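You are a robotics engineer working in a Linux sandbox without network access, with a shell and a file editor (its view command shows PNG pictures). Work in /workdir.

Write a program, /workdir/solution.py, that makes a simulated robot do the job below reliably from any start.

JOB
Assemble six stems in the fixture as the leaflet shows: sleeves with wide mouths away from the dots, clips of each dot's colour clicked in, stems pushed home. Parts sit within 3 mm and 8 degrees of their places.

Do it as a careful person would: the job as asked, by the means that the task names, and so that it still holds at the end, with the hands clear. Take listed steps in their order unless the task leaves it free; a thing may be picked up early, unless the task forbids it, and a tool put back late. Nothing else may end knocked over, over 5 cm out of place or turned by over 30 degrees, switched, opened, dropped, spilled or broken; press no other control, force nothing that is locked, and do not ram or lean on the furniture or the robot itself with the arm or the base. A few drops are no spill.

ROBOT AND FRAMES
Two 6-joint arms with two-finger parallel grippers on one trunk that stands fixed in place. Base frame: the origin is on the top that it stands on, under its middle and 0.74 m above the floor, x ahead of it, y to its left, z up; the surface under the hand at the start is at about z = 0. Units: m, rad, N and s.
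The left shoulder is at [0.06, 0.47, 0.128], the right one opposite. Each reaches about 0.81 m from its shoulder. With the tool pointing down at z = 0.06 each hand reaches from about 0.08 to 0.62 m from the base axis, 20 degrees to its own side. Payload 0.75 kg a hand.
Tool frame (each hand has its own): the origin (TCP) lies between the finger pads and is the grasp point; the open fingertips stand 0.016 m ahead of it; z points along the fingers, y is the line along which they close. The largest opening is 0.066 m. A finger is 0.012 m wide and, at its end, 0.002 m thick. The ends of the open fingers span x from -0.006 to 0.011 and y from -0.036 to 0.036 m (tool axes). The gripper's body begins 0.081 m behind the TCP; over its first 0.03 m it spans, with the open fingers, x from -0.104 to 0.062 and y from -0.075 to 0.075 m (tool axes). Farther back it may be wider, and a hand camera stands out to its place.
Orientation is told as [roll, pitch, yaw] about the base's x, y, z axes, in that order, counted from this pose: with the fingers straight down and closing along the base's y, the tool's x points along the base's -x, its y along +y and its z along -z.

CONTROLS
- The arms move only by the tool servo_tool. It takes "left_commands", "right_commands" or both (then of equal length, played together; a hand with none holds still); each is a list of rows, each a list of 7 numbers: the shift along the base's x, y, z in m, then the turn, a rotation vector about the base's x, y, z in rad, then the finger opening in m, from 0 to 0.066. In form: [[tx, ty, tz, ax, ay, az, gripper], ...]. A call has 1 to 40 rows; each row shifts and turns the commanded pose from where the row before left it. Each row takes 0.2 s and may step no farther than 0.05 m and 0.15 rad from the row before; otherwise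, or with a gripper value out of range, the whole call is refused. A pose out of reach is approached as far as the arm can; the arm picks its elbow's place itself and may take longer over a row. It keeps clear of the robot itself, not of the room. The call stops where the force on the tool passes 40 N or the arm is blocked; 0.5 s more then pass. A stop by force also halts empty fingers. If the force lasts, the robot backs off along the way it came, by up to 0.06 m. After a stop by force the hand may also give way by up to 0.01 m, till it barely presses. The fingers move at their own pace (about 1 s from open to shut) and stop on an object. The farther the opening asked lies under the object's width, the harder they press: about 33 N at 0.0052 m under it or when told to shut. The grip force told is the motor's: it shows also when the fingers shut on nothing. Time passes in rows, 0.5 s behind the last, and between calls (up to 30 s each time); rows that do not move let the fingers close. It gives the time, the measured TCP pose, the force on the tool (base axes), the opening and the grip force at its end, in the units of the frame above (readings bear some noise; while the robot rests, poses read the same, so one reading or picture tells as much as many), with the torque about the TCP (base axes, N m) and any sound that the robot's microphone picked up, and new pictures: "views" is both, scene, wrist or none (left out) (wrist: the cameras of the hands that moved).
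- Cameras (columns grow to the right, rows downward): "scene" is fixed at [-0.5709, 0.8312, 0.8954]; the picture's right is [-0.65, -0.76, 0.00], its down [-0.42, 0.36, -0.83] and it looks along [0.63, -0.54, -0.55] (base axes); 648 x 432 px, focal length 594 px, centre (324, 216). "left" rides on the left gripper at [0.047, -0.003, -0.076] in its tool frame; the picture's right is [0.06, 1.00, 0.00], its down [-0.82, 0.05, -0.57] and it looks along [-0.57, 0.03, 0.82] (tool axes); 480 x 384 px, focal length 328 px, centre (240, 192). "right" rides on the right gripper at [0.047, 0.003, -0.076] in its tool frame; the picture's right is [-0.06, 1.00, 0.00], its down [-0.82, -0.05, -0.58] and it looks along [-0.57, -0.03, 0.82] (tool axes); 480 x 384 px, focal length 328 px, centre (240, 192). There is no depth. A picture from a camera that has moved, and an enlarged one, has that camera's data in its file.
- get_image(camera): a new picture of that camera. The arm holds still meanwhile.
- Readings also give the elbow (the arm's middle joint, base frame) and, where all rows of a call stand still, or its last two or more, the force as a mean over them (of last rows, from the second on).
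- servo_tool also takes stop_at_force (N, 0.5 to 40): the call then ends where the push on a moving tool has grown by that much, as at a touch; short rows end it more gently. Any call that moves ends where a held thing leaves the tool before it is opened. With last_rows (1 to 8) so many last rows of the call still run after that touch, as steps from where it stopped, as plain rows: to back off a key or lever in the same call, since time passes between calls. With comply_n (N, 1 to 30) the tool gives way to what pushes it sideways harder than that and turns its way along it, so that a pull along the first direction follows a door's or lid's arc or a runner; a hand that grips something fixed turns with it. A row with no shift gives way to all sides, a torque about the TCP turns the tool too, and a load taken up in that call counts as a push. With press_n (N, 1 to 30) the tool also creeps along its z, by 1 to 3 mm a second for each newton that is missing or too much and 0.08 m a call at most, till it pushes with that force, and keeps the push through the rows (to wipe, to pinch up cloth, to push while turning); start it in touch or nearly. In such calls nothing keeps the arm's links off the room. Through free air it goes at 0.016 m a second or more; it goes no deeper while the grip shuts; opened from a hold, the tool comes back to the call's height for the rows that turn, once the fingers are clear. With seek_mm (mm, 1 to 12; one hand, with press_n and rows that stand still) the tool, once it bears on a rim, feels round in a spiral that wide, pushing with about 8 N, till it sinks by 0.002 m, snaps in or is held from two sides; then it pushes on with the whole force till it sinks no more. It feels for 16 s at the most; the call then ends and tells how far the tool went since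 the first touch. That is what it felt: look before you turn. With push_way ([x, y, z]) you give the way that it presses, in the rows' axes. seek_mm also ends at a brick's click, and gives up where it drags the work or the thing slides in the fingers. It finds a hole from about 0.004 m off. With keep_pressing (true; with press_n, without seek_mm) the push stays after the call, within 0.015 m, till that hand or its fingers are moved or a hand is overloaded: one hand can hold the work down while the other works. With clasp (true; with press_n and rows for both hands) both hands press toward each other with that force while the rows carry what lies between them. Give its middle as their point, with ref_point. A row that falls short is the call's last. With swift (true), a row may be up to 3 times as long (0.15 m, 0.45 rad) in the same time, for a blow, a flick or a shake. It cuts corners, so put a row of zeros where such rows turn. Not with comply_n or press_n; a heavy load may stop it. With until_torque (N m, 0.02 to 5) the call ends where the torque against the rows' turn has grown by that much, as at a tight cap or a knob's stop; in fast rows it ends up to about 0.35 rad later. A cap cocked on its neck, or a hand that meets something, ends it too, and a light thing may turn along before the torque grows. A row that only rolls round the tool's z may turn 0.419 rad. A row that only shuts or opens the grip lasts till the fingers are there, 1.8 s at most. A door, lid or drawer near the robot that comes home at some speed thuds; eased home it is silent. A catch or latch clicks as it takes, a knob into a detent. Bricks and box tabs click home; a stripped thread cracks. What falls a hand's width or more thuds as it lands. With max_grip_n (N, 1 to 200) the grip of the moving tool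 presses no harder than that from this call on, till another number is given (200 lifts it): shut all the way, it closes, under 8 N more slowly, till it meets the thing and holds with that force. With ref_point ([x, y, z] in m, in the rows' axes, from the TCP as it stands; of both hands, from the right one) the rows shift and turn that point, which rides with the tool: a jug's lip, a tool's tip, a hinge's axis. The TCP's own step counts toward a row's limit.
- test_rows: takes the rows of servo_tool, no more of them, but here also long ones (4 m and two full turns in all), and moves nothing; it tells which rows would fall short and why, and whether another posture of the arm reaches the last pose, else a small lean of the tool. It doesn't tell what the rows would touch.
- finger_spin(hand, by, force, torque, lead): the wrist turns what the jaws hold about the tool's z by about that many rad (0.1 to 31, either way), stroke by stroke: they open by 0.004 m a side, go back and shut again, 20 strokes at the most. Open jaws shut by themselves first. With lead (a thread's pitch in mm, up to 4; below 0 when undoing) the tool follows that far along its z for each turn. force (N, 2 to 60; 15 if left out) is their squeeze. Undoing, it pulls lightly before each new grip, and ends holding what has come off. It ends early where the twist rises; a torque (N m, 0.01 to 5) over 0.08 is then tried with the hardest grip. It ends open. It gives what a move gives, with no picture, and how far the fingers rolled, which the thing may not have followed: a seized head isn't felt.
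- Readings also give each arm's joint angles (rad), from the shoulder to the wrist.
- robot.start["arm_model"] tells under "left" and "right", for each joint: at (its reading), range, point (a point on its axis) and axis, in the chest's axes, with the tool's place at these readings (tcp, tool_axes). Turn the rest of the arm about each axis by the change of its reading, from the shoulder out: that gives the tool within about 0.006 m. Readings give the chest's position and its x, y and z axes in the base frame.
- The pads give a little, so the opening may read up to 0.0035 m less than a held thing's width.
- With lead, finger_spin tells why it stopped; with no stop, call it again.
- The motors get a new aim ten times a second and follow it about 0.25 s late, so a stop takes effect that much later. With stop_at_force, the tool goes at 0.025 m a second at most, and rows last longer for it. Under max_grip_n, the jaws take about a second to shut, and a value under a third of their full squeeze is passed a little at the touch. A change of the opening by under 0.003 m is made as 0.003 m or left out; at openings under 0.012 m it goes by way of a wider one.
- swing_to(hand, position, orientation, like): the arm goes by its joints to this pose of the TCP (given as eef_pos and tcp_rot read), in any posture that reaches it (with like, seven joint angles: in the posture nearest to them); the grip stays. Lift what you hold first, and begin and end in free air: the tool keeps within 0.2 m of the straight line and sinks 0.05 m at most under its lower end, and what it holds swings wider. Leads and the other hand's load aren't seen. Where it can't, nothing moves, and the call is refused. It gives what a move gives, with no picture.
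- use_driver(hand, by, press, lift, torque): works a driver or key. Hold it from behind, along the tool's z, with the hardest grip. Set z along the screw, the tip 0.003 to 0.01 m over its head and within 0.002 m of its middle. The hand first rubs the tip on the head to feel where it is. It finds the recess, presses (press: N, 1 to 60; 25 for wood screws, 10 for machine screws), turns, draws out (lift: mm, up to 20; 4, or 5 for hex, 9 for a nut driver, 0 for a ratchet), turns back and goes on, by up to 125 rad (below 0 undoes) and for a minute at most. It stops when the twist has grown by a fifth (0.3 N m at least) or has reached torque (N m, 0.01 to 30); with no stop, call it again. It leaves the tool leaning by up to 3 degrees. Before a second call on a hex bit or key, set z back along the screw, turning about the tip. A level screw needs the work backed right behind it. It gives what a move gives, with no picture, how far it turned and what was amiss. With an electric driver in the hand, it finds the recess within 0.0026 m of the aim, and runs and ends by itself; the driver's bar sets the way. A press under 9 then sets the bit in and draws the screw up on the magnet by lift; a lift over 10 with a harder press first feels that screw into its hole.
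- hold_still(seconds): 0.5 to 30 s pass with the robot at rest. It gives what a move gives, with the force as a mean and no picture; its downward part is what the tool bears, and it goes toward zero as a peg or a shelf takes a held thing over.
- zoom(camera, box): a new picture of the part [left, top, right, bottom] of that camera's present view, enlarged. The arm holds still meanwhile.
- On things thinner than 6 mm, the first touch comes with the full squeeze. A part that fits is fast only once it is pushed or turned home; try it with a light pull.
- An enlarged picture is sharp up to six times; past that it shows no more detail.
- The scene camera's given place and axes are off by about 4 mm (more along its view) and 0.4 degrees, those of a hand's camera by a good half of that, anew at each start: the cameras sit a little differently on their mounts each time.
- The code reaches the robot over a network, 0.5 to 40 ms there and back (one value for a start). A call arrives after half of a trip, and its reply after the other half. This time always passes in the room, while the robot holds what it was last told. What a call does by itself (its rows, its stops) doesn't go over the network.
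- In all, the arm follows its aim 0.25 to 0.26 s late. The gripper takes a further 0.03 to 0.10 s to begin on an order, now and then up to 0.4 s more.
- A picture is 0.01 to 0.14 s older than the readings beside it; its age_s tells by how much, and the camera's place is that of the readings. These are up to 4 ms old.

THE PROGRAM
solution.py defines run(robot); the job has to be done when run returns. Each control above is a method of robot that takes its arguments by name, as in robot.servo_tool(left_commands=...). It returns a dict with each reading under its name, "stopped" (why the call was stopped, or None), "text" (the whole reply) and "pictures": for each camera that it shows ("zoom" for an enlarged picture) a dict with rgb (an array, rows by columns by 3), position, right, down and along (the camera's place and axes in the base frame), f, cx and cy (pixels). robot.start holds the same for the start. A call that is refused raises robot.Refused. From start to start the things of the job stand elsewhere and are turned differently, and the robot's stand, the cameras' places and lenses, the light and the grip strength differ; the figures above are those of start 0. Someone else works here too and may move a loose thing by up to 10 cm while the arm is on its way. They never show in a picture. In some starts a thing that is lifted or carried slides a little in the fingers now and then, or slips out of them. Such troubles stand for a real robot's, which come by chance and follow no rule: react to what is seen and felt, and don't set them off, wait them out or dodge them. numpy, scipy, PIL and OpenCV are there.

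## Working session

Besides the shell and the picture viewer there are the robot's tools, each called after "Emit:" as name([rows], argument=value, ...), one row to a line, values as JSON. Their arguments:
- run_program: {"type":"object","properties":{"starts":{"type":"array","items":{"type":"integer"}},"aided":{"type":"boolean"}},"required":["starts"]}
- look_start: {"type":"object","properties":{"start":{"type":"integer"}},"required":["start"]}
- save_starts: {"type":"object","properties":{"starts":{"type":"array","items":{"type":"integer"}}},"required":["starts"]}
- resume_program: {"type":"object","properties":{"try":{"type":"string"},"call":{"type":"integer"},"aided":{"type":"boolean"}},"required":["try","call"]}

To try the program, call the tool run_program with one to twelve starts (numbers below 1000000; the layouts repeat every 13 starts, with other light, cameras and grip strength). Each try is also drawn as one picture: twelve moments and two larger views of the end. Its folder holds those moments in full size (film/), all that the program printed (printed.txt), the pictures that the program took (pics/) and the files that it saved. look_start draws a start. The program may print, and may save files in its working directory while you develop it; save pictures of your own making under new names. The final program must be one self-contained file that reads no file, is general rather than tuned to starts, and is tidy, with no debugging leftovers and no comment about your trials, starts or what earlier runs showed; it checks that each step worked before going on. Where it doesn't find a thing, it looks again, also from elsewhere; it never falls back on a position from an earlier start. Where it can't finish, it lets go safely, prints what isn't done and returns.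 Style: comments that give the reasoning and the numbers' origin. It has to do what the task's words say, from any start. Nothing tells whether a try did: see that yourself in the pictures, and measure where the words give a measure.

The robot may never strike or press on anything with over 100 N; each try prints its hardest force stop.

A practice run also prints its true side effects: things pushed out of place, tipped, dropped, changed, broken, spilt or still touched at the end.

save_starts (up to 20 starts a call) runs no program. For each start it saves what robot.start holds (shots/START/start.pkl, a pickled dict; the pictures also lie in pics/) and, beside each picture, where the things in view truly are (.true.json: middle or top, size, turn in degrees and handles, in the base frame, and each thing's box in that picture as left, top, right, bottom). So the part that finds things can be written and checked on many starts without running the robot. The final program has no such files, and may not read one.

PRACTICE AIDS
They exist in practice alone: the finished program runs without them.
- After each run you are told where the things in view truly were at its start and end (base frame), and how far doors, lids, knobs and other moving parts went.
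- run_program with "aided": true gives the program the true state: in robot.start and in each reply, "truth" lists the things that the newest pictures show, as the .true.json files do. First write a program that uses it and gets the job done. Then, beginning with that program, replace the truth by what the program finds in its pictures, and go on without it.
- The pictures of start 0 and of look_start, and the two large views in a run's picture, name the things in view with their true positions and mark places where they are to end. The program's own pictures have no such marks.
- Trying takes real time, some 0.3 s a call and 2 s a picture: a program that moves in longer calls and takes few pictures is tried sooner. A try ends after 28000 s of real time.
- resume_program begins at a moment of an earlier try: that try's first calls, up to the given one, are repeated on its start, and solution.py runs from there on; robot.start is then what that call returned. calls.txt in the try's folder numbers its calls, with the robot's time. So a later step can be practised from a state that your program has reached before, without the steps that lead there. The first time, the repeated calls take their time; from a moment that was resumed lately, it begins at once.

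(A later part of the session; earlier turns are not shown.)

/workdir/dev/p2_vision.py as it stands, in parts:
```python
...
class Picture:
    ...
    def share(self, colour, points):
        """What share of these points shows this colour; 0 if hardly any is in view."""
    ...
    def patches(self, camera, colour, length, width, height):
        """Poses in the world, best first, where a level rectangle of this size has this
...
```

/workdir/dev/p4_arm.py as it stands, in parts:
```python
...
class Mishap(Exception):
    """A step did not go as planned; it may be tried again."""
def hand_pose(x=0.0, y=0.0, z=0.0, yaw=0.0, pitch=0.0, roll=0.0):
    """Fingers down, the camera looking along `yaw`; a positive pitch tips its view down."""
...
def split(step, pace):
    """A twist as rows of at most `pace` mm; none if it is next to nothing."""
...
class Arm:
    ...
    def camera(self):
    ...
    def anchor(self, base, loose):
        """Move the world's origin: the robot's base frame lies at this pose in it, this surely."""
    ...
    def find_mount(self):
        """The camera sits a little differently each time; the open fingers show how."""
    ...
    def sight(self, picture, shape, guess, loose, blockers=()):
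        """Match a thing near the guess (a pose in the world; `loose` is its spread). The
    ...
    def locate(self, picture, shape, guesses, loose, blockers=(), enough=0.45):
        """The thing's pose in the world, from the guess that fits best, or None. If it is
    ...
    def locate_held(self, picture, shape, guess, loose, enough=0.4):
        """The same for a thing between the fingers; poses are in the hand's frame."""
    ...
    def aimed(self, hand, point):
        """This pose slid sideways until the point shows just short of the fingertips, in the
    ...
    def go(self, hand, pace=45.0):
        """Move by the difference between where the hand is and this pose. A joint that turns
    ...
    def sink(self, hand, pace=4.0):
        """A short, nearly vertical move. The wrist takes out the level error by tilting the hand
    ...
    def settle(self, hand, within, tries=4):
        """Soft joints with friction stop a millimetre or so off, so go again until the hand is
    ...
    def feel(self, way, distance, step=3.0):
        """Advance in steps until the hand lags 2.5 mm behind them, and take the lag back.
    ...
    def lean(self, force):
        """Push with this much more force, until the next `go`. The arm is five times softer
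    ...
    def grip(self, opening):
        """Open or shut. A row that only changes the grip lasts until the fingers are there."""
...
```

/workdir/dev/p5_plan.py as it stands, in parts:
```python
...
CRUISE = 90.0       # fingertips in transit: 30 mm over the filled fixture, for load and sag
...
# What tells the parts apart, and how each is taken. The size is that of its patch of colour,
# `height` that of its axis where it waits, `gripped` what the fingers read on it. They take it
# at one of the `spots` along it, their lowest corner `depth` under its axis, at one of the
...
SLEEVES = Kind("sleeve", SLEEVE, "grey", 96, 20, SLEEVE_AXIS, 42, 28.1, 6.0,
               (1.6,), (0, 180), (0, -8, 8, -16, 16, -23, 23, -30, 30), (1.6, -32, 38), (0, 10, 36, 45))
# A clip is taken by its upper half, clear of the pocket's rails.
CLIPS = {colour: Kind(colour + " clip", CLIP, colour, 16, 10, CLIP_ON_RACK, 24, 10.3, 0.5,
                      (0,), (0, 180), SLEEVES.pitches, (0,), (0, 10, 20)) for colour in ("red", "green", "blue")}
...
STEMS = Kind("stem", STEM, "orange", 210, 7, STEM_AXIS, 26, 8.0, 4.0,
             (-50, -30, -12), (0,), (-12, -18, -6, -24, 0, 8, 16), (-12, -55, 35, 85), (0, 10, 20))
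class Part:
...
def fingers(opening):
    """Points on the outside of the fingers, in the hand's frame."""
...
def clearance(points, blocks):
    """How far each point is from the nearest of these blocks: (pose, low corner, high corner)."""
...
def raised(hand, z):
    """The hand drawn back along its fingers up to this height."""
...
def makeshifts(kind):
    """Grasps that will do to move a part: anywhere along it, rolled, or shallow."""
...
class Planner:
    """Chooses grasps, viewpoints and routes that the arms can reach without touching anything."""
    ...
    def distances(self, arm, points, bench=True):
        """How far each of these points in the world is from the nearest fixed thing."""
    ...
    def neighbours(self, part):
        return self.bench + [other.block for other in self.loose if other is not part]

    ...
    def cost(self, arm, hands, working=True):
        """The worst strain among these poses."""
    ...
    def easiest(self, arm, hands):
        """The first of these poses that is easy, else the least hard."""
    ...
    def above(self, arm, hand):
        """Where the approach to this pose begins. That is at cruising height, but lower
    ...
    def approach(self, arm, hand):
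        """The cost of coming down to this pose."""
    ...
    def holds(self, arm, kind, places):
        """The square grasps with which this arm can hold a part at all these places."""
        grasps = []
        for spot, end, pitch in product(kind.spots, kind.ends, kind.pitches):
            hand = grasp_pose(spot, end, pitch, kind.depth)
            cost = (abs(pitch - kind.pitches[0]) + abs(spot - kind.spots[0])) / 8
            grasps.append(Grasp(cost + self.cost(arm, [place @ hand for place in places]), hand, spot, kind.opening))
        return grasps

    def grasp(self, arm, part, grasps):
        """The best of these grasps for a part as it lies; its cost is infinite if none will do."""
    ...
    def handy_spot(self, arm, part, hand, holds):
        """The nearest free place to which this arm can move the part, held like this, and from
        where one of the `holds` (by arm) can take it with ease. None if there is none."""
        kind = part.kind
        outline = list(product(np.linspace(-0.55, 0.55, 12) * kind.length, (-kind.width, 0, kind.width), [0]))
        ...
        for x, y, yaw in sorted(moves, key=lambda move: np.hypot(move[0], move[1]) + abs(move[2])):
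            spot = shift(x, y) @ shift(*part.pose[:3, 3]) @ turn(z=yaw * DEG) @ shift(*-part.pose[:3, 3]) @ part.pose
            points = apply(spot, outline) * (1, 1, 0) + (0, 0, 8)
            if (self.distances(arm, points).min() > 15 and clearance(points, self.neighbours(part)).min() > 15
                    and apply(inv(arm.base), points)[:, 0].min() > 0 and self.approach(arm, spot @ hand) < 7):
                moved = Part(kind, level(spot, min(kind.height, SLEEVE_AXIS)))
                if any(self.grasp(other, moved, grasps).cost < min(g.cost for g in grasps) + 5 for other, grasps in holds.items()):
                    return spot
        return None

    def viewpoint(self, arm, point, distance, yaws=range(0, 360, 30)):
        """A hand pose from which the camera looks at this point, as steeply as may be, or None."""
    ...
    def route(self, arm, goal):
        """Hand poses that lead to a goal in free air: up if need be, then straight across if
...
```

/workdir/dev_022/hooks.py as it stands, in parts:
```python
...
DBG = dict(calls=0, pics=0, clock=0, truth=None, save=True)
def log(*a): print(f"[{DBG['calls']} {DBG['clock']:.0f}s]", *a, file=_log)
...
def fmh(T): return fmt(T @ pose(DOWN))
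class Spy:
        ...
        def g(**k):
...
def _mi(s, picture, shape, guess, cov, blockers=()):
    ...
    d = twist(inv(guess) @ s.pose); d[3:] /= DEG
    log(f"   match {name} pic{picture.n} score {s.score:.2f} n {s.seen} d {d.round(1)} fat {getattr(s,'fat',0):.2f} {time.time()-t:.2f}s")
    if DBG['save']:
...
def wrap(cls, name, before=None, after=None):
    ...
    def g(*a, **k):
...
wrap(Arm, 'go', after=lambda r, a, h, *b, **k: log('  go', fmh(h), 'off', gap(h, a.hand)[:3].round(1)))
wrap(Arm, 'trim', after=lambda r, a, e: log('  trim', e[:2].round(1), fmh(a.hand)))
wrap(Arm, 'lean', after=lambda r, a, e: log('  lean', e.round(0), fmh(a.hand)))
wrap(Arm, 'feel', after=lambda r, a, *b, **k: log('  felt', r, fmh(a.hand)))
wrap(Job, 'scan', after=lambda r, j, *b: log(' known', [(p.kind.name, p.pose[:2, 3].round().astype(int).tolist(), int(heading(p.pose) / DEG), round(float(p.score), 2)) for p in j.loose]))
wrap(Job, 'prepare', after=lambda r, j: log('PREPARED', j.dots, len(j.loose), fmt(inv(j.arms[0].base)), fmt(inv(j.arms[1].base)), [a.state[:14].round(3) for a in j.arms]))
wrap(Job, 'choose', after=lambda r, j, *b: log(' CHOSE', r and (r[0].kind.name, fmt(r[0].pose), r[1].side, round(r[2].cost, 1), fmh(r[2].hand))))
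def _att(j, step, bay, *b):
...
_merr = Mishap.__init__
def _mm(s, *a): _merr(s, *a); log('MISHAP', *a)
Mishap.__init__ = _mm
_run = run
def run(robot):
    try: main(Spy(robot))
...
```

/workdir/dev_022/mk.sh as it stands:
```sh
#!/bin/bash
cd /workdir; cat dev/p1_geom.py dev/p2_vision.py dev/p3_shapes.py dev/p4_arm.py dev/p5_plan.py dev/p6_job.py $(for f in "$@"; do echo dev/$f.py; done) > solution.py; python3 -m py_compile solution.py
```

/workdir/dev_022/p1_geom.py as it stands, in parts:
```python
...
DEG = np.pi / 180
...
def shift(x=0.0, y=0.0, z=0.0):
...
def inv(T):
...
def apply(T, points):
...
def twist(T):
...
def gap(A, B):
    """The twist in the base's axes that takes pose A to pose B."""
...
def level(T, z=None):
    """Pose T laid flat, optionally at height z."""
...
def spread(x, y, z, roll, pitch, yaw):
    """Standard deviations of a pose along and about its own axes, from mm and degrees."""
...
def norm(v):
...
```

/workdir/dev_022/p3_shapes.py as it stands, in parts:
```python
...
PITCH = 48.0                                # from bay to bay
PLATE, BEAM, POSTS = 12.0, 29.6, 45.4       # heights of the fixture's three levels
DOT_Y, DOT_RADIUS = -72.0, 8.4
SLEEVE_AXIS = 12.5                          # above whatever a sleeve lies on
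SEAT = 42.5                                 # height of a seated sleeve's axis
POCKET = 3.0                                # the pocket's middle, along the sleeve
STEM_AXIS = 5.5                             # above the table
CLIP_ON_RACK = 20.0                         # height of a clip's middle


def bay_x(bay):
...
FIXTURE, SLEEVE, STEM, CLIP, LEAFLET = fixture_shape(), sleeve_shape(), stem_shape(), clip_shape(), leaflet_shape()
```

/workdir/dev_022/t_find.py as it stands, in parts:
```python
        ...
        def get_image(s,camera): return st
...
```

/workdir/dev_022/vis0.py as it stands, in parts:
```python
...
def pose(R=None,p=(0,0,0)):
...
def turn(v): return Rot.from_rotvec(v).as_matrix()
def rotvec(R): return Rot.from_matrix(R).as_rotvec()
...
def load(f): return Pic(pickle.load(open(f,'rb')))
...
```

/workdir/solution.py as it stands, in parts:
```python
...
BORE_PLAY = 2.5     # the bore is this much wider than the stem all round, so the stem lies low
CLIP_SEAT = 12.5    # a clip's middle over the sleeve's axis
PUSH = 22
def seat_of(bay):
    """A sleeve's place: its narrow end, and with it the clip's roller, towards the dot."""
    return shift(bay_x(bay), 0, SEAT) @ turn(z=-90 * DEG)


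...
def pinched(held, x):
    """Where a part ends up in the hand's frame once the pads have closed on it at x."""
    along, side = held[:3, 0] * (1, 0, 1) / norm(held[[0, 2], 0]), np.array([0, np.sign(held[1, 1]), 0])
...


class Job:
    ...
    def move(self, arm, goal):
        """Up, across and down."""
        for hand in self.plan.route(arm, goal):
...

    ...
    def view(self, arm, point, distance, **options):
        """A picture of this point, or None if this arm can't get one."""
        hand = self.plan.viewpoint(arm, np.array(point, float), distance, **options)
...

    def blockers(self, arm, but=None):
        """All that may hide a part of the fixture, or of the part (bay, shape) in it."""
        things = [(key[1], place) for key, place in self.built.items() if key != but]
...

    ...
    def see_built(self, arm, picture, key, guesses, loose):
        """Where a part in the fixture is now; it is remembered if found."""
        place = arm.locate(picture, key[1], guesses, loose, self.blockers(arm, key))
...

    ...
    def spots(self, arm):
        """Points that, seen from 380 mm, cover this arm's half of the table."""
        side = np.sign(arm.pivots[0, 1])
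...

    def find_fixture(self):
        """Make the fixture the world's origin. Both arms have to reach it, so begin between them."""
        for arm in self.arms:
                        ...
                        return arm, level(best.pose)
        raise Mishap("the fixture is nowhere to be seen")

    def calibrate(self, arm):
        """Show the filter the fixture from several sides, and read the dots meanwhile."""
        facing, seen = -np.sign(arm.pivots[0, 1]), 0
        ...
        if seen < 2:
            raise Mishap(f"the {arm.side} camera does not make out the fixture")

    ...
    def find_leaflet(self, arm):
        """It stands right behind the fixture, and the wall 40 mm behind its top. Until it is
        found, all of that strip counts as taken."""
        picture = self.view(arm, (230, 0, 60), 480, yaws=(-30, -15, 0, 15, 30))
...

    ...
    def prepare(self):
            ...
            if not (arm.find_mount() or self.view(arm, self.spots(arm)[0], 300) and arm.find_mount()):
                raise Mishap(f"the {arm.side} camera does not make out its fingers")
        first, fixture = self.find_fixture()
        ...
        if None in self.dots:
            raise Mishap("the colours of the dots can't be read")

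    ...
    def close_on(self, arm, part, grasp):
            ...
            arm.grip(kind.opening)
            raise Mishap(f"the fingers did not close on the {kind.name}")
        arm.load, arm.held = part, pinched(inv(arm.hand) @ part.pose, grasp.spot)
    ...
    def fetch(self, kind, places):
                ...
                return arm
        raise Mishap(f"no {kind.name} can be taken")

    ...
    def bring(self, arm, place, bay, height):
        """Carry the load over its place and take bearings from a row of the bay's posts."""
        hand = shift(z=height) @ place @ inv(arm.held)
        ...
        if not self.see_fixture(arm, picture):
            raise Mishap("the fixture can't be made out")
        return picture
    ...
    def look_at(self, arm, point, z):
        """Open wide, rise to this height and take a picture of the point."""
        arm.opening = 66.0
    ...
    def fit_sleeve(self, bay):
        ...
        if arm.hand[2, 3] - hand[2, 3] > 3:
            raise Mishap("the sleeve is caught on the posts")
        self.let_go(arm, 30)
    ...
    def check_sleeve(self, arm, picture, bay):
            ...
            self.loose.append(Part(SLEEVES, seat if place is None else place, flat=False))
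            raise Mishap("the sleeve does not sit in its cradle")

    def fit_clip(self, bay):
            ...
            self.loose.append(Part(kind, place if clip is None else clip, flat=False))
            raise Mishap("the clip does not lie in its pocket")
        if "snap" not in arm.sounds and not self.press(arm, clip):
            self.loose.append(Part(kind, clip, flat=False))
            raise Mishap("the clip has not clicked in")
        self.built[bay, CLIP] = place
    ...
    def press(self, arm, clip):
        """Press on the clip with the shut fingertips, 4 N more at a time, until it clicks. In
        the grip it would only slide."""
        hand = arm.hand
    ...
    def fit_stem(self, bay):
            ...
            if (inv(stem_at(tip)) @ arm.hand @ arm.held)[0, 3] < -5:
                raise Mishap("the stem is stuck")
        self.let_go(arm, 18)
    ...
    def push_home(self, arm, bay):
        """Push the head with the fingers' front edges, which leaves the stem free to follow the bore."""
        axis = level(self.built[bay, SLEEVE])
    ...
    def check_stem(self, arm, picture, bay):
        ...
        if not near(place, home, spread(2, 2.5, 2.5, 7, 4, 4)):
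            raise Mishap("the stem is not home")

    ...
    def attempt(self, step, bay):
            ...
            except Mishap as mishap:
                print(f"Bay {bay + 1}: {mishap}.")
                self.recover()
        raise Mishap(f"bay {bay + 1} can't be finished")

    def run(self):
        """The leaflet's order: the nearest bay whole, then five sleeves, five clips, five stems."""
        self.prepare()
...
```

```bash
cd /workdir && python3 - <<'E'
def rep(a,b):
    global s
    assert s.count(a)>=1,a
    s=s.replace(a,b)
p='dev/p3_shapes.py'; s=open(p).read()
rep("""STEM_AXIS = 5.5                             # above the table
CLIP_ON_RACK = 20.0                         # height of a clip's middle
""","""STEM_AXIS, CLIP_MIDDLE = 5.5, 3.5           # likewise
RACK = 16.5                                 # height of the board on which the clips wait
""")
rep("""SEAT = 42.5                                 # height of a seated sleeve's axis
POCKET = 3.0                                # the pocket's middle, along the sleeve
STEM_AXIS, CLIP_MIDDLE = 5.5, 3.5           # likewise
""","""STEM_AXIS, CLIP_MIDDLE = 5.5, 3.5           # likewise
SEAT = 42.5                                 # height of a seated sleeve's axis
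POCKET = 3.0                                # the pocket's middle, along the sleeve
""")
open(p,'w').write(s)
p='dev/p5_plan.py'; s=open(p).read()
rep("16, 10, CLIP_ON_RACK, 24","16, 10, CLIP_MIDDLE, 24")
rep("`height` that of its axis where it waits","`height` that of its axis on the table")
rep("""            spot = shift(x, y) @ shift(*part.pose[:3, 3]) @ turn(z=yaw * DEG) @ shift(*-part.pose[:3, 3]) @ part.pose
            points = apply(spot, outline) * (1, 1, 0) + (0, 0, 8)
            if (self.distances(arm, points).min() > 15 and clearance(points, self.neighbours(part)).min() > 15
                    and apply(inv(arm.base), points)[:, 0].min() > 0 and self.approach(arm, spot @ hand) < 7):
                moved = Part(kind, level(spot, min(kind.height, SLEEVE_AXIS)))
                if any(self.grasp(other, moved, grasps).cost < min(g.cost for g in grasps) + 5 for other, grasps in holds.items()):
                    return spot
""","""            spot = shift(x, y) @ level(part.pose, kind.height) @ turn(z=yaw * DEG)
            points = apply(spot, outline)
            if (self.distances(arm, points).min() > 15 and clearance(points, self.neighbours(part)).min() > 15
                    and apply(inv(arm.base), points)[:, 0].min() > 0 and self.approach(arm, spot @ hand) < 5
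                    and any(self.grasp(other, Part(kind, spot), grasps).cost < 3 for other, grasps in holds.items())):
                return spot
""")
rep('''        """The square grasps with which this arm can hold a part at all these places."""
        grasps = []
''','''        """The square grasps with which this arm can hold a part at all these places, each with
        what it costs more than the best."""
        grasps = []
''')
rep('''hand, spot, kind.opening))
        return grasps
''','''hand, spot, kind.opening))
        least = min(grasp.cost for grasp in grasps)
        return [grasp._replace(cost=grasp.cost - least) for grasp in grasps if grasp.cost < np.inf]
''')
rep("return self.bench + [other.block for other in self.loose if other is not part]","return self.bench + [other.block for other in self.loose if other is not part]")
open(p,'w').write(s)
E
cat > dev/p6_job.py <<'E'


# ----------------------------------------------------------------------------- the job

UP = np.array([0, 0, 1.0])
EXACT = np.zeros(6)
HOME = 32.7         # a stem's middle along its sleeve when its collar meets the wide mouth
BORE_PLAY = 2.5     # the bore is this much wider than the stem all round, so the stem lies low
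CLIP_SEAT = 12.2    # a clip's middle over the sleeve's axis once it has clicked in,
CLIP_PROUD = 3.5    # and how much higher it lies on the catches before that


def seat_of(bay):
    """A sleeve's place: its narrow end, and with it the clip's roller, towards the dot."""
    return shift(bay_x(bay), 0, SEAT) @ turn(z=-90 * DEG)


def near(seen, wanted, limits):
    return seen is not None and (np.abs(twist(inv(wanted) @ seen)) < limits).all()


def pinched(held, x):
    """Where a part ends up in the hand's frame once the pads have closed on it at x."""
    along = held[:3, 0] * (1, 0, 1) / norm(held[[0, 2], 0])
    square = np.array([0, np.sign(held[1, 1]), 0])
    square = pose(np.c_[along, square, np.cross(along, square)], apply(held, (x, 0, 0)) * (1, 0, 1)) @ shift(-x)
    return square @ turn(x=np.round(rotvec(inv(square) @ held)[0] / (45 * DEG)) * 45 * DEG)


class Job:
    def __init__(self, robot):
        self.arms = [Arm(robot, "right"), Arm(robot, "left")]
        self.plan = Planner(self.arms)
        self.busy = None                    # the one arm that is not parked
        self.dots = [None] * 6
        self.built = {}                     # (bay, shape): pose of each part in the fixture
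        self.searches = 0

    # ---- getting about

    def park(self, arm):
        arm.opening = 66.0
        self.move(arm, arm.base @ hand_pose(400, np.sign(arm.pivots[0, 1]) * 430, 200))

    def move(self, arm, goal):
        """Up, across and down."""
        for hand in self.plan.route(arm, goal):
            error = gap(arm.hand, hand)
            if norm(error[:3]) > 8 or norm(error[3:]) > 3 * DEG:
                arm.go(hand)

    def travel(self, arm, goal):
        if self.busy not in (None, arm):
            self.park(self.busy)
        self.busy = arm
        self.move(arm, goal)

    def view(self, arm, point, distance, **options):
        """A picture of this point, or None if this arm can't get one."""
        hand = self.plan.viewpoint(arm, np.array(point, float), distance, **options)
        if hand is None:
            return None
        arm.opening = 66.0
        self.travel(arm, hand)
        return arm.picture()

    def blockers(self, arm, but=None):
        """All that may hide a part of the fixture, or of the part (bay, shape) in it."""
        things = [(key[1], place) for key, place in self.built.items() if key != but]
        if but:
            things = [(shape, place) for shape, place in things if abs(place[0, 3] - bay_x(but[0])) < 1.5 * PITCH]
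            things.append((FIXTURE, np.eye(4)))
        return things + ([(arm.load.kind.shape, arm.hand @ arm.held)] if arm.load else [])

    def see_fixture(self, arm, picture):
        return arm.locate(picture, FIXTURE, [np.eye(4)], EXACT, self.blockers(arm)) is not None

    def see_built(self, arm, picture, key, guesses, loose):
        """Where a part in the fixture is now; it is remembered if found."""
        place = arm.locate(picture, key[1], guesses, loose, self.blockers(arm, key))
        if place is not None:
            self.built[key] = place
        return place

    # ---- finding things

    def spots(self, arm):
        """Points that, seen from 380 mm, cover this arm's half of the table."""
        side = np.sign(arm.pivots[0, 1])
        return [apply(arm.base, (x, side * y, 0))
                for x, y in ((310, 200), (530, 260), (530, 440), (290, 420), (70, 250), (110, 70))]

    def find_fixture(self):
        """Make the fixture the world's origin. Both arms have to reach it, so begin between them."""
        for arm in self.arms:
            for point in [(330, 0, 0)] + self.spots(arm):
                picture = self.view(arm, point, 380)
                for patch in picture.patches(arm.camera, "grey", 295, 165, PLATE)[:3] if picture else []:
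                    best = max((arm.sight(picture, FIXTURE, level(patch, 0) @ turn(z=end), spread(10, 10, 0, 0, 0, 3))
                                for end in (0, np.pi)), key=lambda s: s.merit)
                    # The bays are all alike, so a fit that is one bay off looks nearly as good.
                    best = max((arm.sight(picture, FIXTURE, level(best.pose) @ shift(x), spread(5, 5, 0, 0, 0, 1))
                                for x in (-PITCH, 0, PITCH)), key=lambda s: s.merit)
                    if best.score > 0.5:
                        return arm, level(best.pose)
        raise Mishap("the fixture is nowhere to be seen")

    def calibrate(self, arm):
        """Show the filter the fixture from several sides, and read the dots meanwhile."""
        facing, seen = -np.sign(arm.pivots[0, 1]), 0
        for x, distance, yaw in ((0, 330, 90), (-40, 250, 30), (40, 210, 75), (-80, 220, -15)):
            picture = self.view(arm, (x, -facing * 30, BEAM), distance, yaws=facing * (yaw + np.array([0, 15])))
            if picture and self.see_fixture(arm, picture):
                seen += 1
                self.read_dots(arm, picture)
        if seen < 2:
            raise Mishap(f"the {arm.side} camera does not make out the fixture")

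    def read_dots(self, arm, picture):
        disc = np.array([(x, y, 0) for x in (-4, 0, 4) for y in (-4, 0, 4)])
        for bay in range(6):
            points = apply(inv(arm.camera), disc + (bay_x(bay), DOT_Y, PLATE))
            for colour in CLIPS:
                if picture.share(colour, points) > 0.85:
                    self.dots[bay] = colour

    def find_leaflet(self, arm):
        """It stands right behind the fixture, and the wall 40 mm behind its top. Until it is
        found, all of that strip counts as taken."""
        picture = self.view(arm, (230, 0, 60), 480, yaws=(-30, -15, 0, 15, 30))
        place = picture and arm.locate(picture, LEAFLET, [shift(175)], spread(8, 25, 0.5, 0.2, 0.5, 3))
        if place is not None:
            self.plan.room[0] = (place @ turn(y=30 * DEG), (0, -210, 0), (60, 210, 304))

    def scan(self, arm, picture, kinds):
        """Add the parts of these kinds that lie about in this picture to the list."""
        plan, eye = self.plan, arm.camera[:3, 3]
        for kind in kinds:
            for patch in picture.patches(arm.camera, kind.colour, kind.length, kind.width, kind.height)[:8]:
                racked = shift(*(eye - patch[:3, 3]) * RACK / (eye[2] - patch[2, 3])) @ patch
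                ring = apply(inv(arm.camera) @ racked, [(15 * np.cos(a), 15 * np.sin(a), -3) for a in np.arange(16) * np.pi / 8])
                if kind.shape is CLIP and picture.share("wood", ring) > 0.5:
                    patch = racked
                if min(plan.distances(arm, patch[None, :3, 3], False), clearance(level(patch, 5)[None, :3, 3], plan.bench[:1])) < 0:
                    continue
                loose = spread(2 + kind.length / 30, 3, 0.3, 0.5, 0.3, 1 + 200 / kind.length)
                best = max((arm.sight(picture, kind.shape, patch @ turn(z=end), loose) for end in (0, np.pi)),
                           key=lambda s: s.merit)
                found = Part(kind, level(best.pose, patch[2, 3]), best.score * best.whole)
                same = [part for part in plan.loose if part.kind is kind and
                        (np.abs(apply(inv(part.pose), found.pose[:3, 3])[:2]) < (kind.length * 0.7 + 8, 20)).all()]
                if best.score > 0.45 and best.whole > 0.6 and all(part.score < found.score for part in same):
                    plan.loose = [part for part in plan.loose if part not in same] + [found]

    def survey(self, arm):
        for point in self.spots(arm):
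            picture = self.view(arm, point, 380)
            if picture:
                self.scan(arm, picture, [SLEEVES, STEMS, *CLIPS.values()])

    def search(self, kind):
        """Look the table over again until a part of this kind turns up, each time from
        other viewpoints."""
        self.searches += 1
        offset, distance = ((0, 340), (70, 270), (-70, 270))[self.searches % 3]
        for arm in sorted(self.arms, key=lambda arm: arm is not self.busy):
            for point in self.spots(arm):
                picture = self.view(arm, point + (offset, offset / 2, 0), distance)
                if picture:
                    self.scan(arm, picture, [kind])
                if any(part.kind is kind for part in self.plan.loose):
                    return

    def prepare(self):
        for arm in self.arms:
            self.park(arm)
        for arm in self.arms:
            if not (arm.find_mount() or self.view(arm, self.spots(arm)[0], 300) and arm.find_mount()):
                raise Mishap(f"the {arm.side} camera does not make out its fingers")
        first, fixture = self.find_fixture()
        self.plan.bench = [(np.eye(4), (-150, -100, -20), (150, 68, PLATE)), (np.eye(4), (-141, -58, 0), (141, 58, 62))]
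        self.plan.room = [(shift(165) @ turn(y=30 * DEG), (0, -260, 0), (60, 260, 304)),
                          (shift(365), (0, -2000, 0), (500, 2000, 2000))]
        for arm in self.arms:
            arm.anchor(inv(fixture), spread(25, 25, 0, 0, 0, 4) if arm is first else spread(4, 4, 0, 0, 0, 1))
        for arm in sorted(self.arms, key=lambda arm: arm is not first):
            arm.base = first.base
            self.calibrate(arm)
            if arm is first:
                self.find_leaflet(arm)
            self.survey(arm)
        # The rack reaches 25 mm to each side of every clip on it.
        self.plan.bench += [(level(part.pose, 0), (-22, -26, -20), (22, 26, RACK - 0.5))
                            for part in self.plan.loose if part.pose[2, 3] > RACK]
        if None in self.dots:
            raise Mishap("the colours of the dots can't be read")

    # ---- taking a part

    def choose(self, kind, holds):
        """A part of this kind, the arm for it, the grasp, and whether that is one of the holds
        or only good for moving the part. First come those that lie in or next to the fixture,
        where stems will stick out, then the awkward ones, since near bays leave more choice."""
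        plan, options = self.plan, []
        for part in [part for part in plan.loose if part.kind is kind]:
            grasp, arm = min(((plan.grasp(arm, part, holds[arm]), arm) for arm in self.arms), key=lambda pair: pair[0].cost)
            urgency = 100 * (not part.flat) + 30 * (abs(part.pose[0, 3]) < 170 and abs(part.pose[1, 3]) < 170)
            options.append((urgency + (grasp.cost if grasp.cost < 8 else -1), part, arm, grasp))
        for _, part, arm, grasp in sorted(options, key=lambda option: -option[0]):
            if grasp.cost < 8:
                return part, arm, grasp, True
            grasp, arm = min(((plan.grasp(arm, part, makeshifts(kind)), arm) for arm in self.arms), key=lambda pair: pair[0].cost)
            if grasp.cost < np.inf:
                return part, arm, grasp, False
            plan.loose.remove(part)
        return None

    def pick(self, part, arm, grasp):
        """One try at taking a part. It is looked at twice on the way down, as it may have been moved."""
        kind, planned, arm.opening = part.kind, part.pose, 66.0
        self.travel(arm, self.plan.above(arm, planned @ grasp.hand))
        for loose, ends in (((7, 7, 4), (0, np.pi)), ((2, 2, 2), (0,))):
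            loose = spread(*loose[:2], *((0.3, 0.5, 0.3) if part.flat else (2, 6, 3)), loose[2])
            place = arm.locate(arm.picture(), kind.shape, [part.pose @ turn(z=end) for end in ends], loose)
            if place is None:
                self.plan.loose.remove(part)
                picture = self.view(arm, part.pose[:3, 3], 300)
                return picture and self.scan(arm, picture, [kind])
            part.pose = level(place) if part.flat else place
            if not near(place, planned, spread(15, 15, 15, 15, 15, 8)) or self.plan.cost(arm, [part.pose @ grasp.hand]) == np.inf:
                return None         # to be planned anew
            if len(ends) > 1:
                arm.go(part.pose @ grasp.hand @ shift(z=-30))
        self.close_on(arm, part, grasp)

    def close_on(self, arm, part, grasp):
        kind, hand = part.kind, part.pose @ grasp.hand
        arm.opening = grasp.opening
        arm.go(hand @ shift(z=-16), 8)
        arm.go(hand @ shift(z=-9), 8)
        arm.settle(hand @ shift(z=-9), (1.5, 3))
        if kind is STEMS and part.flat:
            # A thin rod's picture tells little about its height, so feel for the table.
            arm.feel(hand[:3, 2], 20)
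            part.pose = shift(z=apply(arm.hand, fingers(grasp.opening))[:, 2].min() - 0.3) @ level(part.pose, kind.height)
        else:
            arm.go(hand, 8)
            arm.settle(hand, (1.5, 1.2), 2)
        arm.grip(0)
        if abs(arm.width - kind.gripped) > (1.5 if grasp.opening == kind.opening and grasp.spot in kind.spots else 4):
            arm.grip(grasp.opening)
            raise Mishap(f"the fingers did not close on the {kind.name}")
        self.plan.loose.remove(part)
        arm.load, arm.held, arm.gripped = part, pinched(inv(arm.hand) @ part.pose, grasp.spot), arm.width
        arm.go(shift(z=16) @ arm.hand, 15)
        arm.go(self.plan.above(arm, arm.hand), 25)

    def put_down(self, arm, holds):
        """Lay the load where it can be taken squarely."""
        part, hand = arm.load, inv(arm.held)
        spot = self.plan.handy_spot(arm, part, hand, holds)
        if spot is None:
            raise Mishap(f"there is no room to put the {part.kind.name} down")
        self.travel(arm, self.plan.above(arm, spot @ hand))
        self.check_grip(arm)
        arm.go(shift(z=10) @ spot @ hand, 25)
        arm.feel(-UP, 22)
        self.plan.loose.append(Part(part.kind, spot))
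        self.let_go(arm, 30)

    def fetch(self, kind, places):
        """The arm that holds a part of this kind ready for these places; it fetches one unless it still does."""
        holds = {arm: self.plan.holds(arm, kind, places) for arm in self.arms}
        for _ in range(10):
            if self.busy.load:
                return self.busy
            choice = self.choose(kind, holds)
            if choice is None:
                self.search(kind)
                continue
            part, arm, grasp, square = choice
            self.pick(part, arm, grasp)
            if arm.load and not square:
                self.put_down(arm, holds)
        raise Mishap(f"no {kind.name} can be taken")

    def check_grip(self, arm):
        if arm.width < min(arm.gripped, arm.load.kind.gripped) - 4:
            raise Mishap(f"the {arm.load.kind.name} has slipped out")

    def see_load(self, arm, picture, loose):
        self.check_grip(arm)
        held = arm.locate_held(picture, arm.load.kind.shape, arm.held, loose)
        if held is None:
            raise Mishap(f"the {arm.load.kind.name} can't be made out between the fingers")
        arm.held = held

    def bring(self, arm, place, bay, height):
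        """Carry the load over its place and take bearings from a row of the bay's posts."""
        self.check_grip(arm)
        hand = shift(z=height) @ place @ inv(arm.held)
        hands = [arm.aimed(hand, np.array([bay_x(bay), y, POSTS])) for y in (-48, 48)]
        self.travel(arm, self.plan.easiest(arm, sorted(hands, key=lambda other: norm(gap(hand, other))) + [hand]))
        picture = arm.picture()
        self.see_load(arm, picture, spread(2, 0.7, 2, 3, 4, 1.5))
        if not self.see_fixture(arm, picture):
            raise Mishap("the fixture can't be made out")
        return picture

    def let_go(self, arm, rise):
        arm.grip(arm.load.kind.opening)
        arm.load = None
        arm.go(arm.hand @ shift(z=-rise), 15)

    def look_at(self, arm, point, z):
        """Open wide, rise to this height and take a picture of the point."""
        arm.opening = 66.0
        hand = raised(arm.hand, z)
        arm.go(self.plan.easiest(arm, [arm.aimed(hand, point), hand, shift(*(arm.base[:3, 1] * np.sign(arm.pivots[0, 1]) * 40)) @ hand]))
        picture = arm.picture()
        self.see_fixture(arm, picture)
        return picture

    # ---- the three steps

    def fit_sleeve(self, bay):
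        seat = seat_of(bay)
        arm = self.fetch(SLEEVES, [seat, shift(z=28) @ seat])
        self.bring(arm, seat, bay, 50)
        hand = seat @ inv(arm.held)
        arm.go(shift(z=26) @ hand, 25)
        # The cradle leaves 0.7 mm at the ends, less than the arm's scatter, so it may take a
        # few tries. The wide end meets its posts first, so begin by favouring it.
        for along in (0.3, 1.0, -0.5, 0.3, 1.6, -1.2):
            hand = seat @ shift(along) @ inv(arm.held)
            arm.go(shift(z=16) @ hand, 8)
            arm.settle(shift(z=16) @ hand, (1.0, 4), 2)
            for z in (8, -1.5):
                arm.sink(shift(z=z) @ hand)
            if arm.hand[2, 3] - hand[2, 3] < 2.2:
                break
        else:
            raise Mishap("the sleeve is caught on the posts")
        self.let_go(arm, 30)
        picture = self.look_at(arm, seat[:3, 3] + 20 * arm.hand[:3, 0] * (1, 1, 0), CRUISE)
        self.check_sleeve(arm, picture, bay)

    def check_sleeve(self, arm, picture, bay):
        seat = seat_of(bay)
        place = self.see_built(arm, picture, (bay, SLEEVE), [seat], spread(1.5, 1.5, 1.5, 8, 2, 2))
        if not near(place, seat, spread(2, 2, 2.5, 6, 2.5, 2.5)):
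            self.built.pop((bay, SLEEVE), None)
            self.plan.loose.append(Part(SLEEVES, seat if place is None else place, flat=False))
            raise Mishap("the sleeve does not sit in its cradle")

    def fit_clip(self, bay):
        kind, key, pocket = CLIPS[self.dots[bay]], (bay, SLEEVE), shift(POCKET, 0, CLIP_SEAT + CLIP_PROUD)
        arm = self.fetch(kind, [shift(z=z) @ self.built[key] @ pocket for z in (0, 20)])
        picture = self.bring(arm, self.built[key] @ pocket, bay, 32)
        self.see_built(arm, picture, key, [self.built[key]], spread(0.7, 0.7, 0.3, 1.5, 0.3, 0.5))
        for z in (15, 8):
            arm.go(shift(z=z) @ self.built[key] @ pocket @ inv(arm.held), 15)
        picture = arm.picture()
        self.see_load(arm, picture, spread(0.7, 0.3, 0.5, 1, 2, 1))
        self.see_built(arm, picture, key, [self.built[key]], spread(0.5, 0.5, 0.3, 1, 0.3, 0.3))
        # The pocket leaves 1 mm all round.
        hand = self.built[key] @ pocket @ inv(arm.held)
        arm.sink(shift(z=4) @ hand)
        arm.settle(shift(z=3) @ hand, (0.8, 2.5))
        arm.sounds = ""
        arm.sink(shift(z=-1.5) @ hand)
        self.let_go(arm, 14)
        picture = arm.picture()
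        self.see_built(arm, picture, key, [self.built[key]], spread(0.7, 0.7, 0.3, 2, 0.3, 0.5))
        place = self.built[key] @ pocket
        clip = arm.locate(picture, CLIP, [place], spread(1, 1, 1, 4, 4, 4))
        if not near(clip, place, spread(2, 2, 4.5, 9, 9, 9)):
            self.plan.loose.append(Part(kind, place if clip is None else clip, flat=False))
            raise Mishap("the clip does not lie in its pocket")
        if "snap" not in arm.sounds and not self.press(arm, clip):
            self.plan.loose.append(Part(kind, clip, flat=False))
            raise Mishap("the clip has not clicked in")
        self.built[bay, CLIP] = place @ shift(z=-CLIP_PROUD)

    def press(self, arm, clip):
        """Press on the clip with the shut fingertips, 4 N more at a time, until it clicks. In
        the grip it would only slide."""
        hand = arm.hand
        corner = max(((x, 0, 0) for x in (-5, 5)), key=lambda c: -apply(hand, c)[2])
        corner = np.array(corner) * min(1, abs(hand[2, 0]) / 0.1)
        hand = shift(*(apply(clip, (0, 0, CLIP_MIDDLE)) - apply(hand, corner))) @ hand
        arm.grip(0)
        arm.go(shift(z=5) @ hand, 8)
        arm.settle(shift(z=4) @ hand, (1.2, 2.5), 2)
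        arm.sink(shift(z=-1) @ hand)
        for _ in range(7):
            if "snap" not in arm.sounds:
                arm.lean(-4 * UP)
        arm.go(shift(z=25) @ arm.hand, 15)
        return "snap" in arm.sounds

    def fit_stem(self, bay):
        key = (bay, SLEEVE)

        def stem_at(tip):
            # Aim 1 mm high: a sleeve that is lifted falls back, one that is pressed is levered out.
            return level(self.built[key]) @ shift(tip - 108, 0, 1)

        arm = self.fetch(STEMS, [shift(z=20) @ stem_at(70), stem_at(-90)])
        # The fingers stop 15 mm short of the sleeve's mouth.
        last = min(85, -66 + 108 - inv(arm.held)[0, 3])
        picture = self.bring(arm, stem_at(last), bay, 50)
        self.see_built(arm, picture, key, [self.built[key]], spread(0.7, 0.7, 0.3, 1.5, 0.3, 0.5))
        arm.go(shift(z=30) @ stem_at(-95) @ inv(arm.held))
        for tip in (-80, -68):
            arm.go(stem_at(tip) @ inv(arm.held), 15)
        picture = arm.picture()
        self.see_load(arm, picture, spread(1, 0.5, 0.7, 1, 1, 0.7))
        self.see_built(arm, picture, key, [self.built[key]], spread(0.5, 0.5, 0.3, 1, 0.3, 0.3))
        # Only ever forwards: a joint that turns back makes the hand swerve.
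        for tip in np.r_[-60, np.linspace(-53, last, 10)]:
            arm.go(stem_at(tip) @ inv(arm.held), 8)
            if (inv(stem_at(tip)) @ arm.hand @ arm.held)[0, 3] < -5:
                raise Mishap("the stem is stuck")
        self.let_go(arm, 18)
        self.push_home(arm, bay)

    def push_home(self, arm, bay):
        """Push the head with the fingers' front edges, which leaves the stem free to follow the bore."""
        axis = level(self.built[bay, SLEEVE])

        def hand_at(x, z=-BORE_PLAY - 2):
            return axis @ hand_pose(x, 0, z, 0, -20 * DEG)

        arm.opening = 6.0
        arm.go(hand_at(-170, 14))
        for x in (-158, -145, -128, -111, -97, -88):
            arm.go(hand_at(x), 8)
        forwards = axis[:3, 0]
        arm.feel(forwards, 18)
        arm.lean(10 * forwards)
        arm.go(hand_at(-100, 4), 10)
        arm.go(hand_at(-100, 25), 15)
        picture = self.look_at(arm, apply(axis, (-55, 0, 0)), CRUISE)
        self.check_stem(arm, picture, bay)
        self.plan.bench.append((self.built[bay, STEM], (-108, -9, -40), (108, 9, 7)))

    def check_stem(self, arm, picture, bay):
        self.built[bay, STEM] = self.built[bay, SLEEVE] @ shift(HOME, 0, -BORE_PLAY)
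        self.check_sleeve(arm, picture, bay)
        home = level(self.built[bay, SLEEVE]) @ shift(HOME, 0, -BORE_PLAY)
        place = self.see_built(arm, picture, (bay, STEM), [home], spread(4, 1, 0.3, 8, 0.2, 1))
        if not near(place, home, spread(2, 2.5, 2.5, 7, 4, 4)):
            raise Mishap("the stem is not home")

    # ---- the whole

    def recover(self):
        arm = self.busy
        if arm.load and abs(arm.width - arm.gripped) > 4:
            arm.load = None
        arm.go(self.plan.above(arm, arm.hand), 20)

    def attempt(self, step, bay):
        for _ in range(4):
            try:
                return step(bay)
            except Mishap as mishap:
                print(f"Bay {bay + 1}: {mishap}.")
                self.recover()
        raise Mishap(f"bay {bay + 1} can't be finished")

    def run(self):
        """The leaflet's order: the nearest bay whole, then five sleeves, five clips, five stems."""
        self.prepare()
        steps = (self.fit_sleeve, self.fit_clip, self.fit_stem)
        for step, bay in [(step, 0) for step in steps] + [(step, bay) for step in steps for bay in range(1, 6)]:
            self.attempt(step, bay)
        self.park(self.busy)


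def run(robot):
    try:
        Job(robot).run()
    except Mishap as mishap:
        print(f"Not done: {mishap}.")
E
python3 - <<'E'
def rep(a,b):
    global s
    assert s.count(a)>=1,a
    s=s.replace(a,b)
p='/workdir/dev/hooks.py'; s=open(p).read()
rep(""" fat {getattr(s,'fat',0):.2f}""",""" wh {s.whole:.2f} m {s.merit:.0f}""")
rep("""wrap(Arm, 'trim', after=lambda r, a, e: log('  trim', e[:2].round(1), fmh(a.hand)))\n""","")
rep("for p in j.loose]","for p in j.plan.loose]"); rep("len(j.loose)","len(j.plan.loose)")
rep("[a.state[:14].round(3) for a in j.arms]","[(p.kind.name[:2], *p.pose[:3, 3].round().astype(int).tolist(), round(float(p.score), 2)) for p in j.plan.loose]")
rep("round(r[2].cost, 1), fmh(r[2].hand))))","round(float(r[2].cost), 1), fmh(r[2].hand), 'square' if r[3] else 'SHUNT')))")
rep("def _mm(s, *a): _merr(s, *a); log('MISHAP', *a)","def _mm(s, *a): _merr(s, *a); log('MISHAP', *a); DBG['mishap'] = True")
rep("_run = run\n","""def allthings(robot):
    r = robot.get_image(camera='scene'); cv2.imwrite(f"scene{DBG['calls']}.jpg", r['pictures']['scene']['rgb'][..., ::-1])
    return [(t['name'].split()[-2][:3] + t['name'].split()[-1][:3], [int(round(v * 1000)) for v in t['centre']], t['yaw'], t['tilt']) for t in r.get('truth') or []]
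def _rec(j, *b):
    if DBG['truth']: log('TRUTH', allthings(j.busy.robot))
wrap(Job, 'recover', before=_rec)
wrap(Job, 'run', after=lambda r, j: DBG['truth'] and log('FINAL', allthings(j.busy.robot)))
def _chk(r, j, a, p, bay):
    if DBG['truth']: log('  TRUE', [(t['name'].split()[-1], [int(round(v * 1000)) for v in t['centre']], t['yaw'], t['tilt']) for t in DBG['truth'] if t['centre'][2] > 0.028 and abs(t['centre'][0] * 1000 - apply(inv(a.base), (bay_x(bay), 0, 0))[0]) < 24])
wrap(Job, 'check_sleeve', after=_chk)
_run = run
""")
open(p,'w').write(s)
E
dev/mk.sh hooks
```

```text
(no output)
```

Emit:
run_program(starts=[7,8,5,2], aided=true)

```text
start 7: the program crashed; ended at 238 s after 167 calls; force stops 0; side effects: none; picture: runs/027_start7/film.png
truly, at the start (base frame, m): large grey sleeve middle [0.34, -0.191, 0.013], turned -87.0 degrees; thick orange stem middle [0.214, 0.333, 0.006], turned -96.0 degrees; large grey sleeve middle [0.303, -0.414, 0.013], turned 54.0 degrees; thick orange stem middle [0.147, 0.191, 0.006], turned -97.0 degrees; large grey sleeve middle [0.426, -0.428, 0.013], turned 1.0 degrees; thick orange stem middle [0.291, 0.358, 0.006], turned -86.0 degrees; large grey sleeve middle [-0.004, -0.236, 0.013], turned 74.0 degrees; thick orange stem middle [0.34, 0.399, 0.006], turned -94.0 degrees; large grey sleeve middle [0.432, -0.166, 0.013], turned -64.0 degrees; thick orange stem middle [0.385, 0.297, 0.006], turned -89.0 degrees; large grey sleeve middle [0.473, -0.281, 0.013], turned -168.0 degrees; thick orange stem middle [0.489, 0.413, 0.006], turned -91.0 degrees; red clip middle [0.211, -0.205, 0.02], turned -96.0 degrees; blue clip middle [0.203, -0.281, 0.02], turned -96.0 degrees; green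 clip middle [0.194, -0.357, 0.02], turned -96.0 degrees; blue clip middle [0.198, -0.319, 0.02], turned -96.0 degrees
truly, at the end (base frame, m): large grey sleeve middle [0.34, -0.191, 0.013], turned -87.0 degrees; thick orange stem middle [0.214, 0.333, 0.006], turned -96.0 degrees; large grey sleeve middle [0.303, -0.414, 0.013], turned 54.0 degrees; thick orange stem middle [0.193, -0.031, 0.043], turned -91.0 degrees; large grey sleeve middle [0.426, -0.428, 0.013], turned 1.0 degrees; large grey sleeve middle [-0.004, -0.236, 0.013], turned 74.0 degrees; thick orange stem middle [0.34, 0.399, 0.006], turned -94.0 degrees; large grey sleeve middle [0.194, 0.001, 0.044], turned -91.0 degrees; thick orange stem middle [0.385, 0.297, 0.006], turned -89.0 degrees; large grey sleeve middle [0.473, -0.281, 0.013], turned -168.0 degrees; thick orange stem middle [0.489, 0.413, 0.006], turned -91.0 degrees; red clip middle [0.211, -0.205, 0.02], turned -96.0 degrees; blue clip middle [0.203, -0.281, 0.02], turned -96.0 degrees; green clip middle [0.194, -0.357, 0.02], turned -96.0 degrees; blue clip middle [0.198, -0.319, 0.02], turned -96.0 degrees; green clip middle [0.19, -0.394, 0.02], turned -96.0 degrees
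Bay 1: the stem is stuck.
Bay 1: the sleeve does not sit in its cradle.
Traceback (most recent call last):
  File "solution.py", line 1646, in run
    try: main(Spy(robot))
         ~~~~^^^^^^^^^^^^
  File "solution.py", line 1516, in run
    Job(robot).run()
    ~~~~~~~~~~~~~~^^
  File "solution.py", line 1613, in g
    r = f(*a, **k)
  File "solution.py", line 1510, in run
    self.attempt(step, bay)
    ~~~~~~~~~~~~^^^^^^^^^^^
  File "solution.py", line 1613, in g
    r = f(*a, **k)
  File "solution.py", line 1499, in attempt
    return step(bay)
  File "solution.py", line 1441, in fit_stem
    arm = self.fetch(STEMS, [shift(z=20) @ stem_at(70), stem_at(-90)])
                                           ~~~~~~~^^^^
  File "solution.py", line 1439, in stem_at
    return level(self.built[key]) @ shift(tip - 108, 0, 1)
                 ~~~~~~~~~~^^^^^
KeyError: (0, <<run_path>.Shape object at 0x7f5c046ec050>)

start 8: the program ran to its end; ended at 995 s after 515 calls; force stops 0; side effects: none; picture: runs/027_start8/film.png
truly, at the start (base frame, m): large grey sleeve middle [0.124, -0.053, 0.013], turned -92.0 degrees; thick orange stem middle [0.063, 0.258, 0.006], turned 161.0 degrees; large grey sleeve middle [0.513, -0.408, 0.013], turned 169.0 degrees; thick orange stem middle [0.483, 0.341, 0.006], turned 94.0 degrees; large grey sleeve middle [0.233, -0.137, 0.013], turned 1.0 degrees; thick orange stem middle [0.258, 0.307, 0.006], turned 86.0 degrees; large grey sleeve middle [0.412, -0.297, 0.013], turned -10.0 degrees; thick orange stem middle [0.352, 0.381, 0.006], turned -80.0 degrees; large grey sleeve middle [0.365, -0.173, 0.013], turned 132.0 degrees; thick orange stem middle [0.242, 0.121, 0.006], turned -167.0 degrees; large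 grey sleeve middle [-0.014, -0.213, 0.013], turned -111.0 degrees; thick orange stem middle [0.421, 0.288, 0.006], turned -90.0 degrees; clip board middle [0.211, -0.293, 0.008], turned -87.0 degrees; cordless inspection lamp middle [0.051, 0.739, 0.238], turned -145.0 degrees
truly, at the end (base frame, m): large grey sleeve middle [0.11, -0.101, 0.014], turned -64.0 degrees; thick orange stem middle [0.063, 0.258, 0.006], turned 161.0 degrees; large grey sleeve middle [0.338, 0.002, 0.043], turned -90.0 degrees; thick orange stem middle [0.483, 0.341, 0.006], turned 94.0 degrees; large grey sleeve middle [0.195, 0.001, 0.043], turned -90.0 degrees; thick orange stem middle [0.258, 0.307, 0.006], turned 86.0 degrees; large grey sleeve middle [0.243, 0.002, 0.043], turned -90.0 degrees; thick orange stem middle [0.352, 0.381, 0.006], turned -80.0 degrees; large grey sleeve middle [0.291, 0.002, 0.043], turned -90.0 degrees; thick orange stem middle [0.195, -0.031, 0.04], turned -90.0 degrees; large grey sleeve middle [0.386, 0.002, 0.044], turned -89.0 degrees; thick orange stem middle [0.421, 0.288, 0.006], turned -90.0 degrees; red clip middle [0.195, -0.002, 0.055], turned -92.0 degrees; blue clip middle [0.21, -0.274, 0.02], turned -87.0 degrees; green clip middle [0.214, -0.35, 0.02], turned -87.0 degrees; blue clip middle [0.212, -0.312, 0.02], turned -87.0 degrees
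Bay 6: no sleeve can be taken.
Bay 6: no sleeve can be taken.
Bay 6: no sleeve can be taken.
Bay 6: no sleeve can be taken.
Not done: bay 6 can't be finished.

start 5: the program ran to its end; ended at 877 s after 745 calls; force stops 0; side effects: none; picture: runs/027_start5/film.png
truly, at the start (base frame, m): large grey sleeve middle [0.366, -0.23, 0.013], turned -104.0 degrees; thick orange stem middle [0.153, 0.221, 0.006], turned -61.0 degrees; large grey sleeve middle [0.311, -0.489, 0.013], turned 24.0 degrees; thick orange stem middle [0.271, 0.249, 0.006], turned -100.0 degrees; large grey sleeve middle [0.263, -0.361, 0.013], turned 73.0 degrees; thick orange stem middle [0.551, 0.349, 0.006], turned 43.0 degrees; large grey sleeve middle [0.333, -0.357, 0.013], turned -93.0 degrees; thick orange stem middle [0.335, 0.223, 0.006], turned -96.0 degrees; large grey sleeve middle [0.458, -0.407, 0.013], turned 95.0 degrees; thick orange stem middle [0.391, 0.304, 0.006], turned -87.0 degrees; large grey sleeve middle [0.497, -0.279, 0.013], turned 176.0 degrees; thick orange stem middle [0.43, 0.306, 0.006], turned -90.0 degrees; red clip middle [0.187, -0.164, 0.02], turned -100.0 degrees; blue clip middle [0.173, -0.239, 0.02], turned -100.0 degrees; green clip middle [0.16, -0.314, 0.02], turned -100.0 degrees; blue clip middle [0.167, -0.276, 0.02], turned -100.0 degrees
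truly, at the end (base frame, m): large grey sleeve middle [0.435, 0.001, 0.043], turned -90.0 degrees; thick orange stem middle [0.193, -0.031, 0.043], turned -91.0 degrees; large grey sleeve middle [0.244, 0.001, 0.043], turned -90.0 degrees; thick orange stem middle [0.292, -0.031, 0.04], turned -90.0 degrees; large grey sleeve middle [0.387, 0.001, 0.043], turned -90.0 degrees; thick orange stem middle [0.435, -0.032, 0.04], turned -90.0 degrees; large grey sleeve middle [0.339, 0.001, 0.043], turned -90.0 degrees; thick orange stem middle [0.243, -0.031, 0.04], turned -90.0 degrees; large grey sleeve middle [0.292, 0.001, 0.043], turned -90.0 degrees; thick orange stem middle [0.34, -0.031, 0.04], turned -90.0 degrees; large grey sleeve middle [0.194, 0.001, 0.044], turned -91.0 degrees; thick orange stem middle [0.387, -0.032, 0.04], turned -90.0 degrees; red clip middle [0.194, -0.001, 0.057], turned -91.0 degrees; blue clip middle [0.339, -0.002, 0.055], turned -87.0 degrees; green clip middle [0.292, -0.002, 0.055], turned 90.0 degrees; blue clip middle [0.244, -0.002, 0.055], turned -91.0 degrees
Bay 1: the stem is stuck.

start 2: the program ran to its end; ended at 552 s after 449 calls; force stops 0; side effects: sb sleeve0 is still touched; picture: runs/027_start2/film.png
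truly, at the start (base frame, m): large grey sleeve middle [0.073, -0.16, 0.013], turned 55.0 degrees; thick orange stem middle [0.043, 0.183, 0.006], turned -173.0 degrees; large grey sleeve middle [0.438, -0.38, 0.013], turned 99.0 degrees; thick orange stem middle [0.231, 0.299, 0.006], turned -88.0 degrees; large grey sleeve middle [0.361, -0.236, 0.013], turned 166.0 degrees; thick orange stem middle [0.272, 0.311, 0.006], turned -92.0 degrees; large grey sleeve middle [0.269, -0.23, 0.013], turned -86.0 degrees; thick orange stem middle [0.335, 0.272, 0.006], turned -91.0 degrees; large grey sleeve middle [0.3, -0.131, 0.013], turned 11.0 degrees; thick orange stem middle [0.174, 0.379, 0.006], turned -92.0 degrees; large grey sleeve middle [0.307, -0.378, 0.013], turned 96.0 degrees; thick orange stem middle [0.519, 0.357, 0.006], turned 52.0 degrees; clip board middle [0.207, -0.294, 0.008], turned -91.0 degrees; cordless inspection lamp middle [0.051, 0.739, 0.238], turned -145.0 degrees
truly, at the end (base frame, m): large grey sleeve middle [0.437, 0.02, 0.095], turned -90.0 degrees; thick orange stem middle [0.195, -0.031, 0.04], turned -90.0 degrees; large grey sleeve middle [0.339, 0.002, 0.043], turned -90.0 degrees; thick orange stem middle [0.231, 0.299, 0.006], turned -88.0 degrees; large grey sleeve middle [0.243, 0.002, 0.043], turned -90.0 degrees; thick orange stem middle [0.272, 0.311, 0.006], turned -92.0 degrees; large grey sleeve middle [0.291, 0.002, 0.043], turned -90.0 degrees; thick orange stem middle [0.335, 0.272, 0.006], turned -91.0 degrees; large grey sleeve middle [0.196, 0.001, 0.043], turned -90.0 degrees; thick orange stem middle [0.174, 0.379, 0.006], turned -92.0 degrees; large grey sleeve middle [0.387, 0.002, 0.043], turned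 -90.0 degrees; thick orange stem middle [0.519, 0.357, 0.006], turned 52.0 degrees; red clip middle [0.208, -0.199, 0.02], turned -91.0 degrees; blue clip middle [0.207, -0.275, 0.02], turned -91.0 degrees; green clip middle [0.206, -0.351, 0.02], turned -91.0 degrees; blue clip middle [0.206, -0.313, 0.02], turned -91.0 degrees
Bay 6: no sleeve can be taken.
Bay 6: no sleeve can be taken.
Bay 6: the sleeve is caught on the posts.
Bay 6: the sleeve can't be made out between the fingers.
Not done: bay 6 can't be finished.
```

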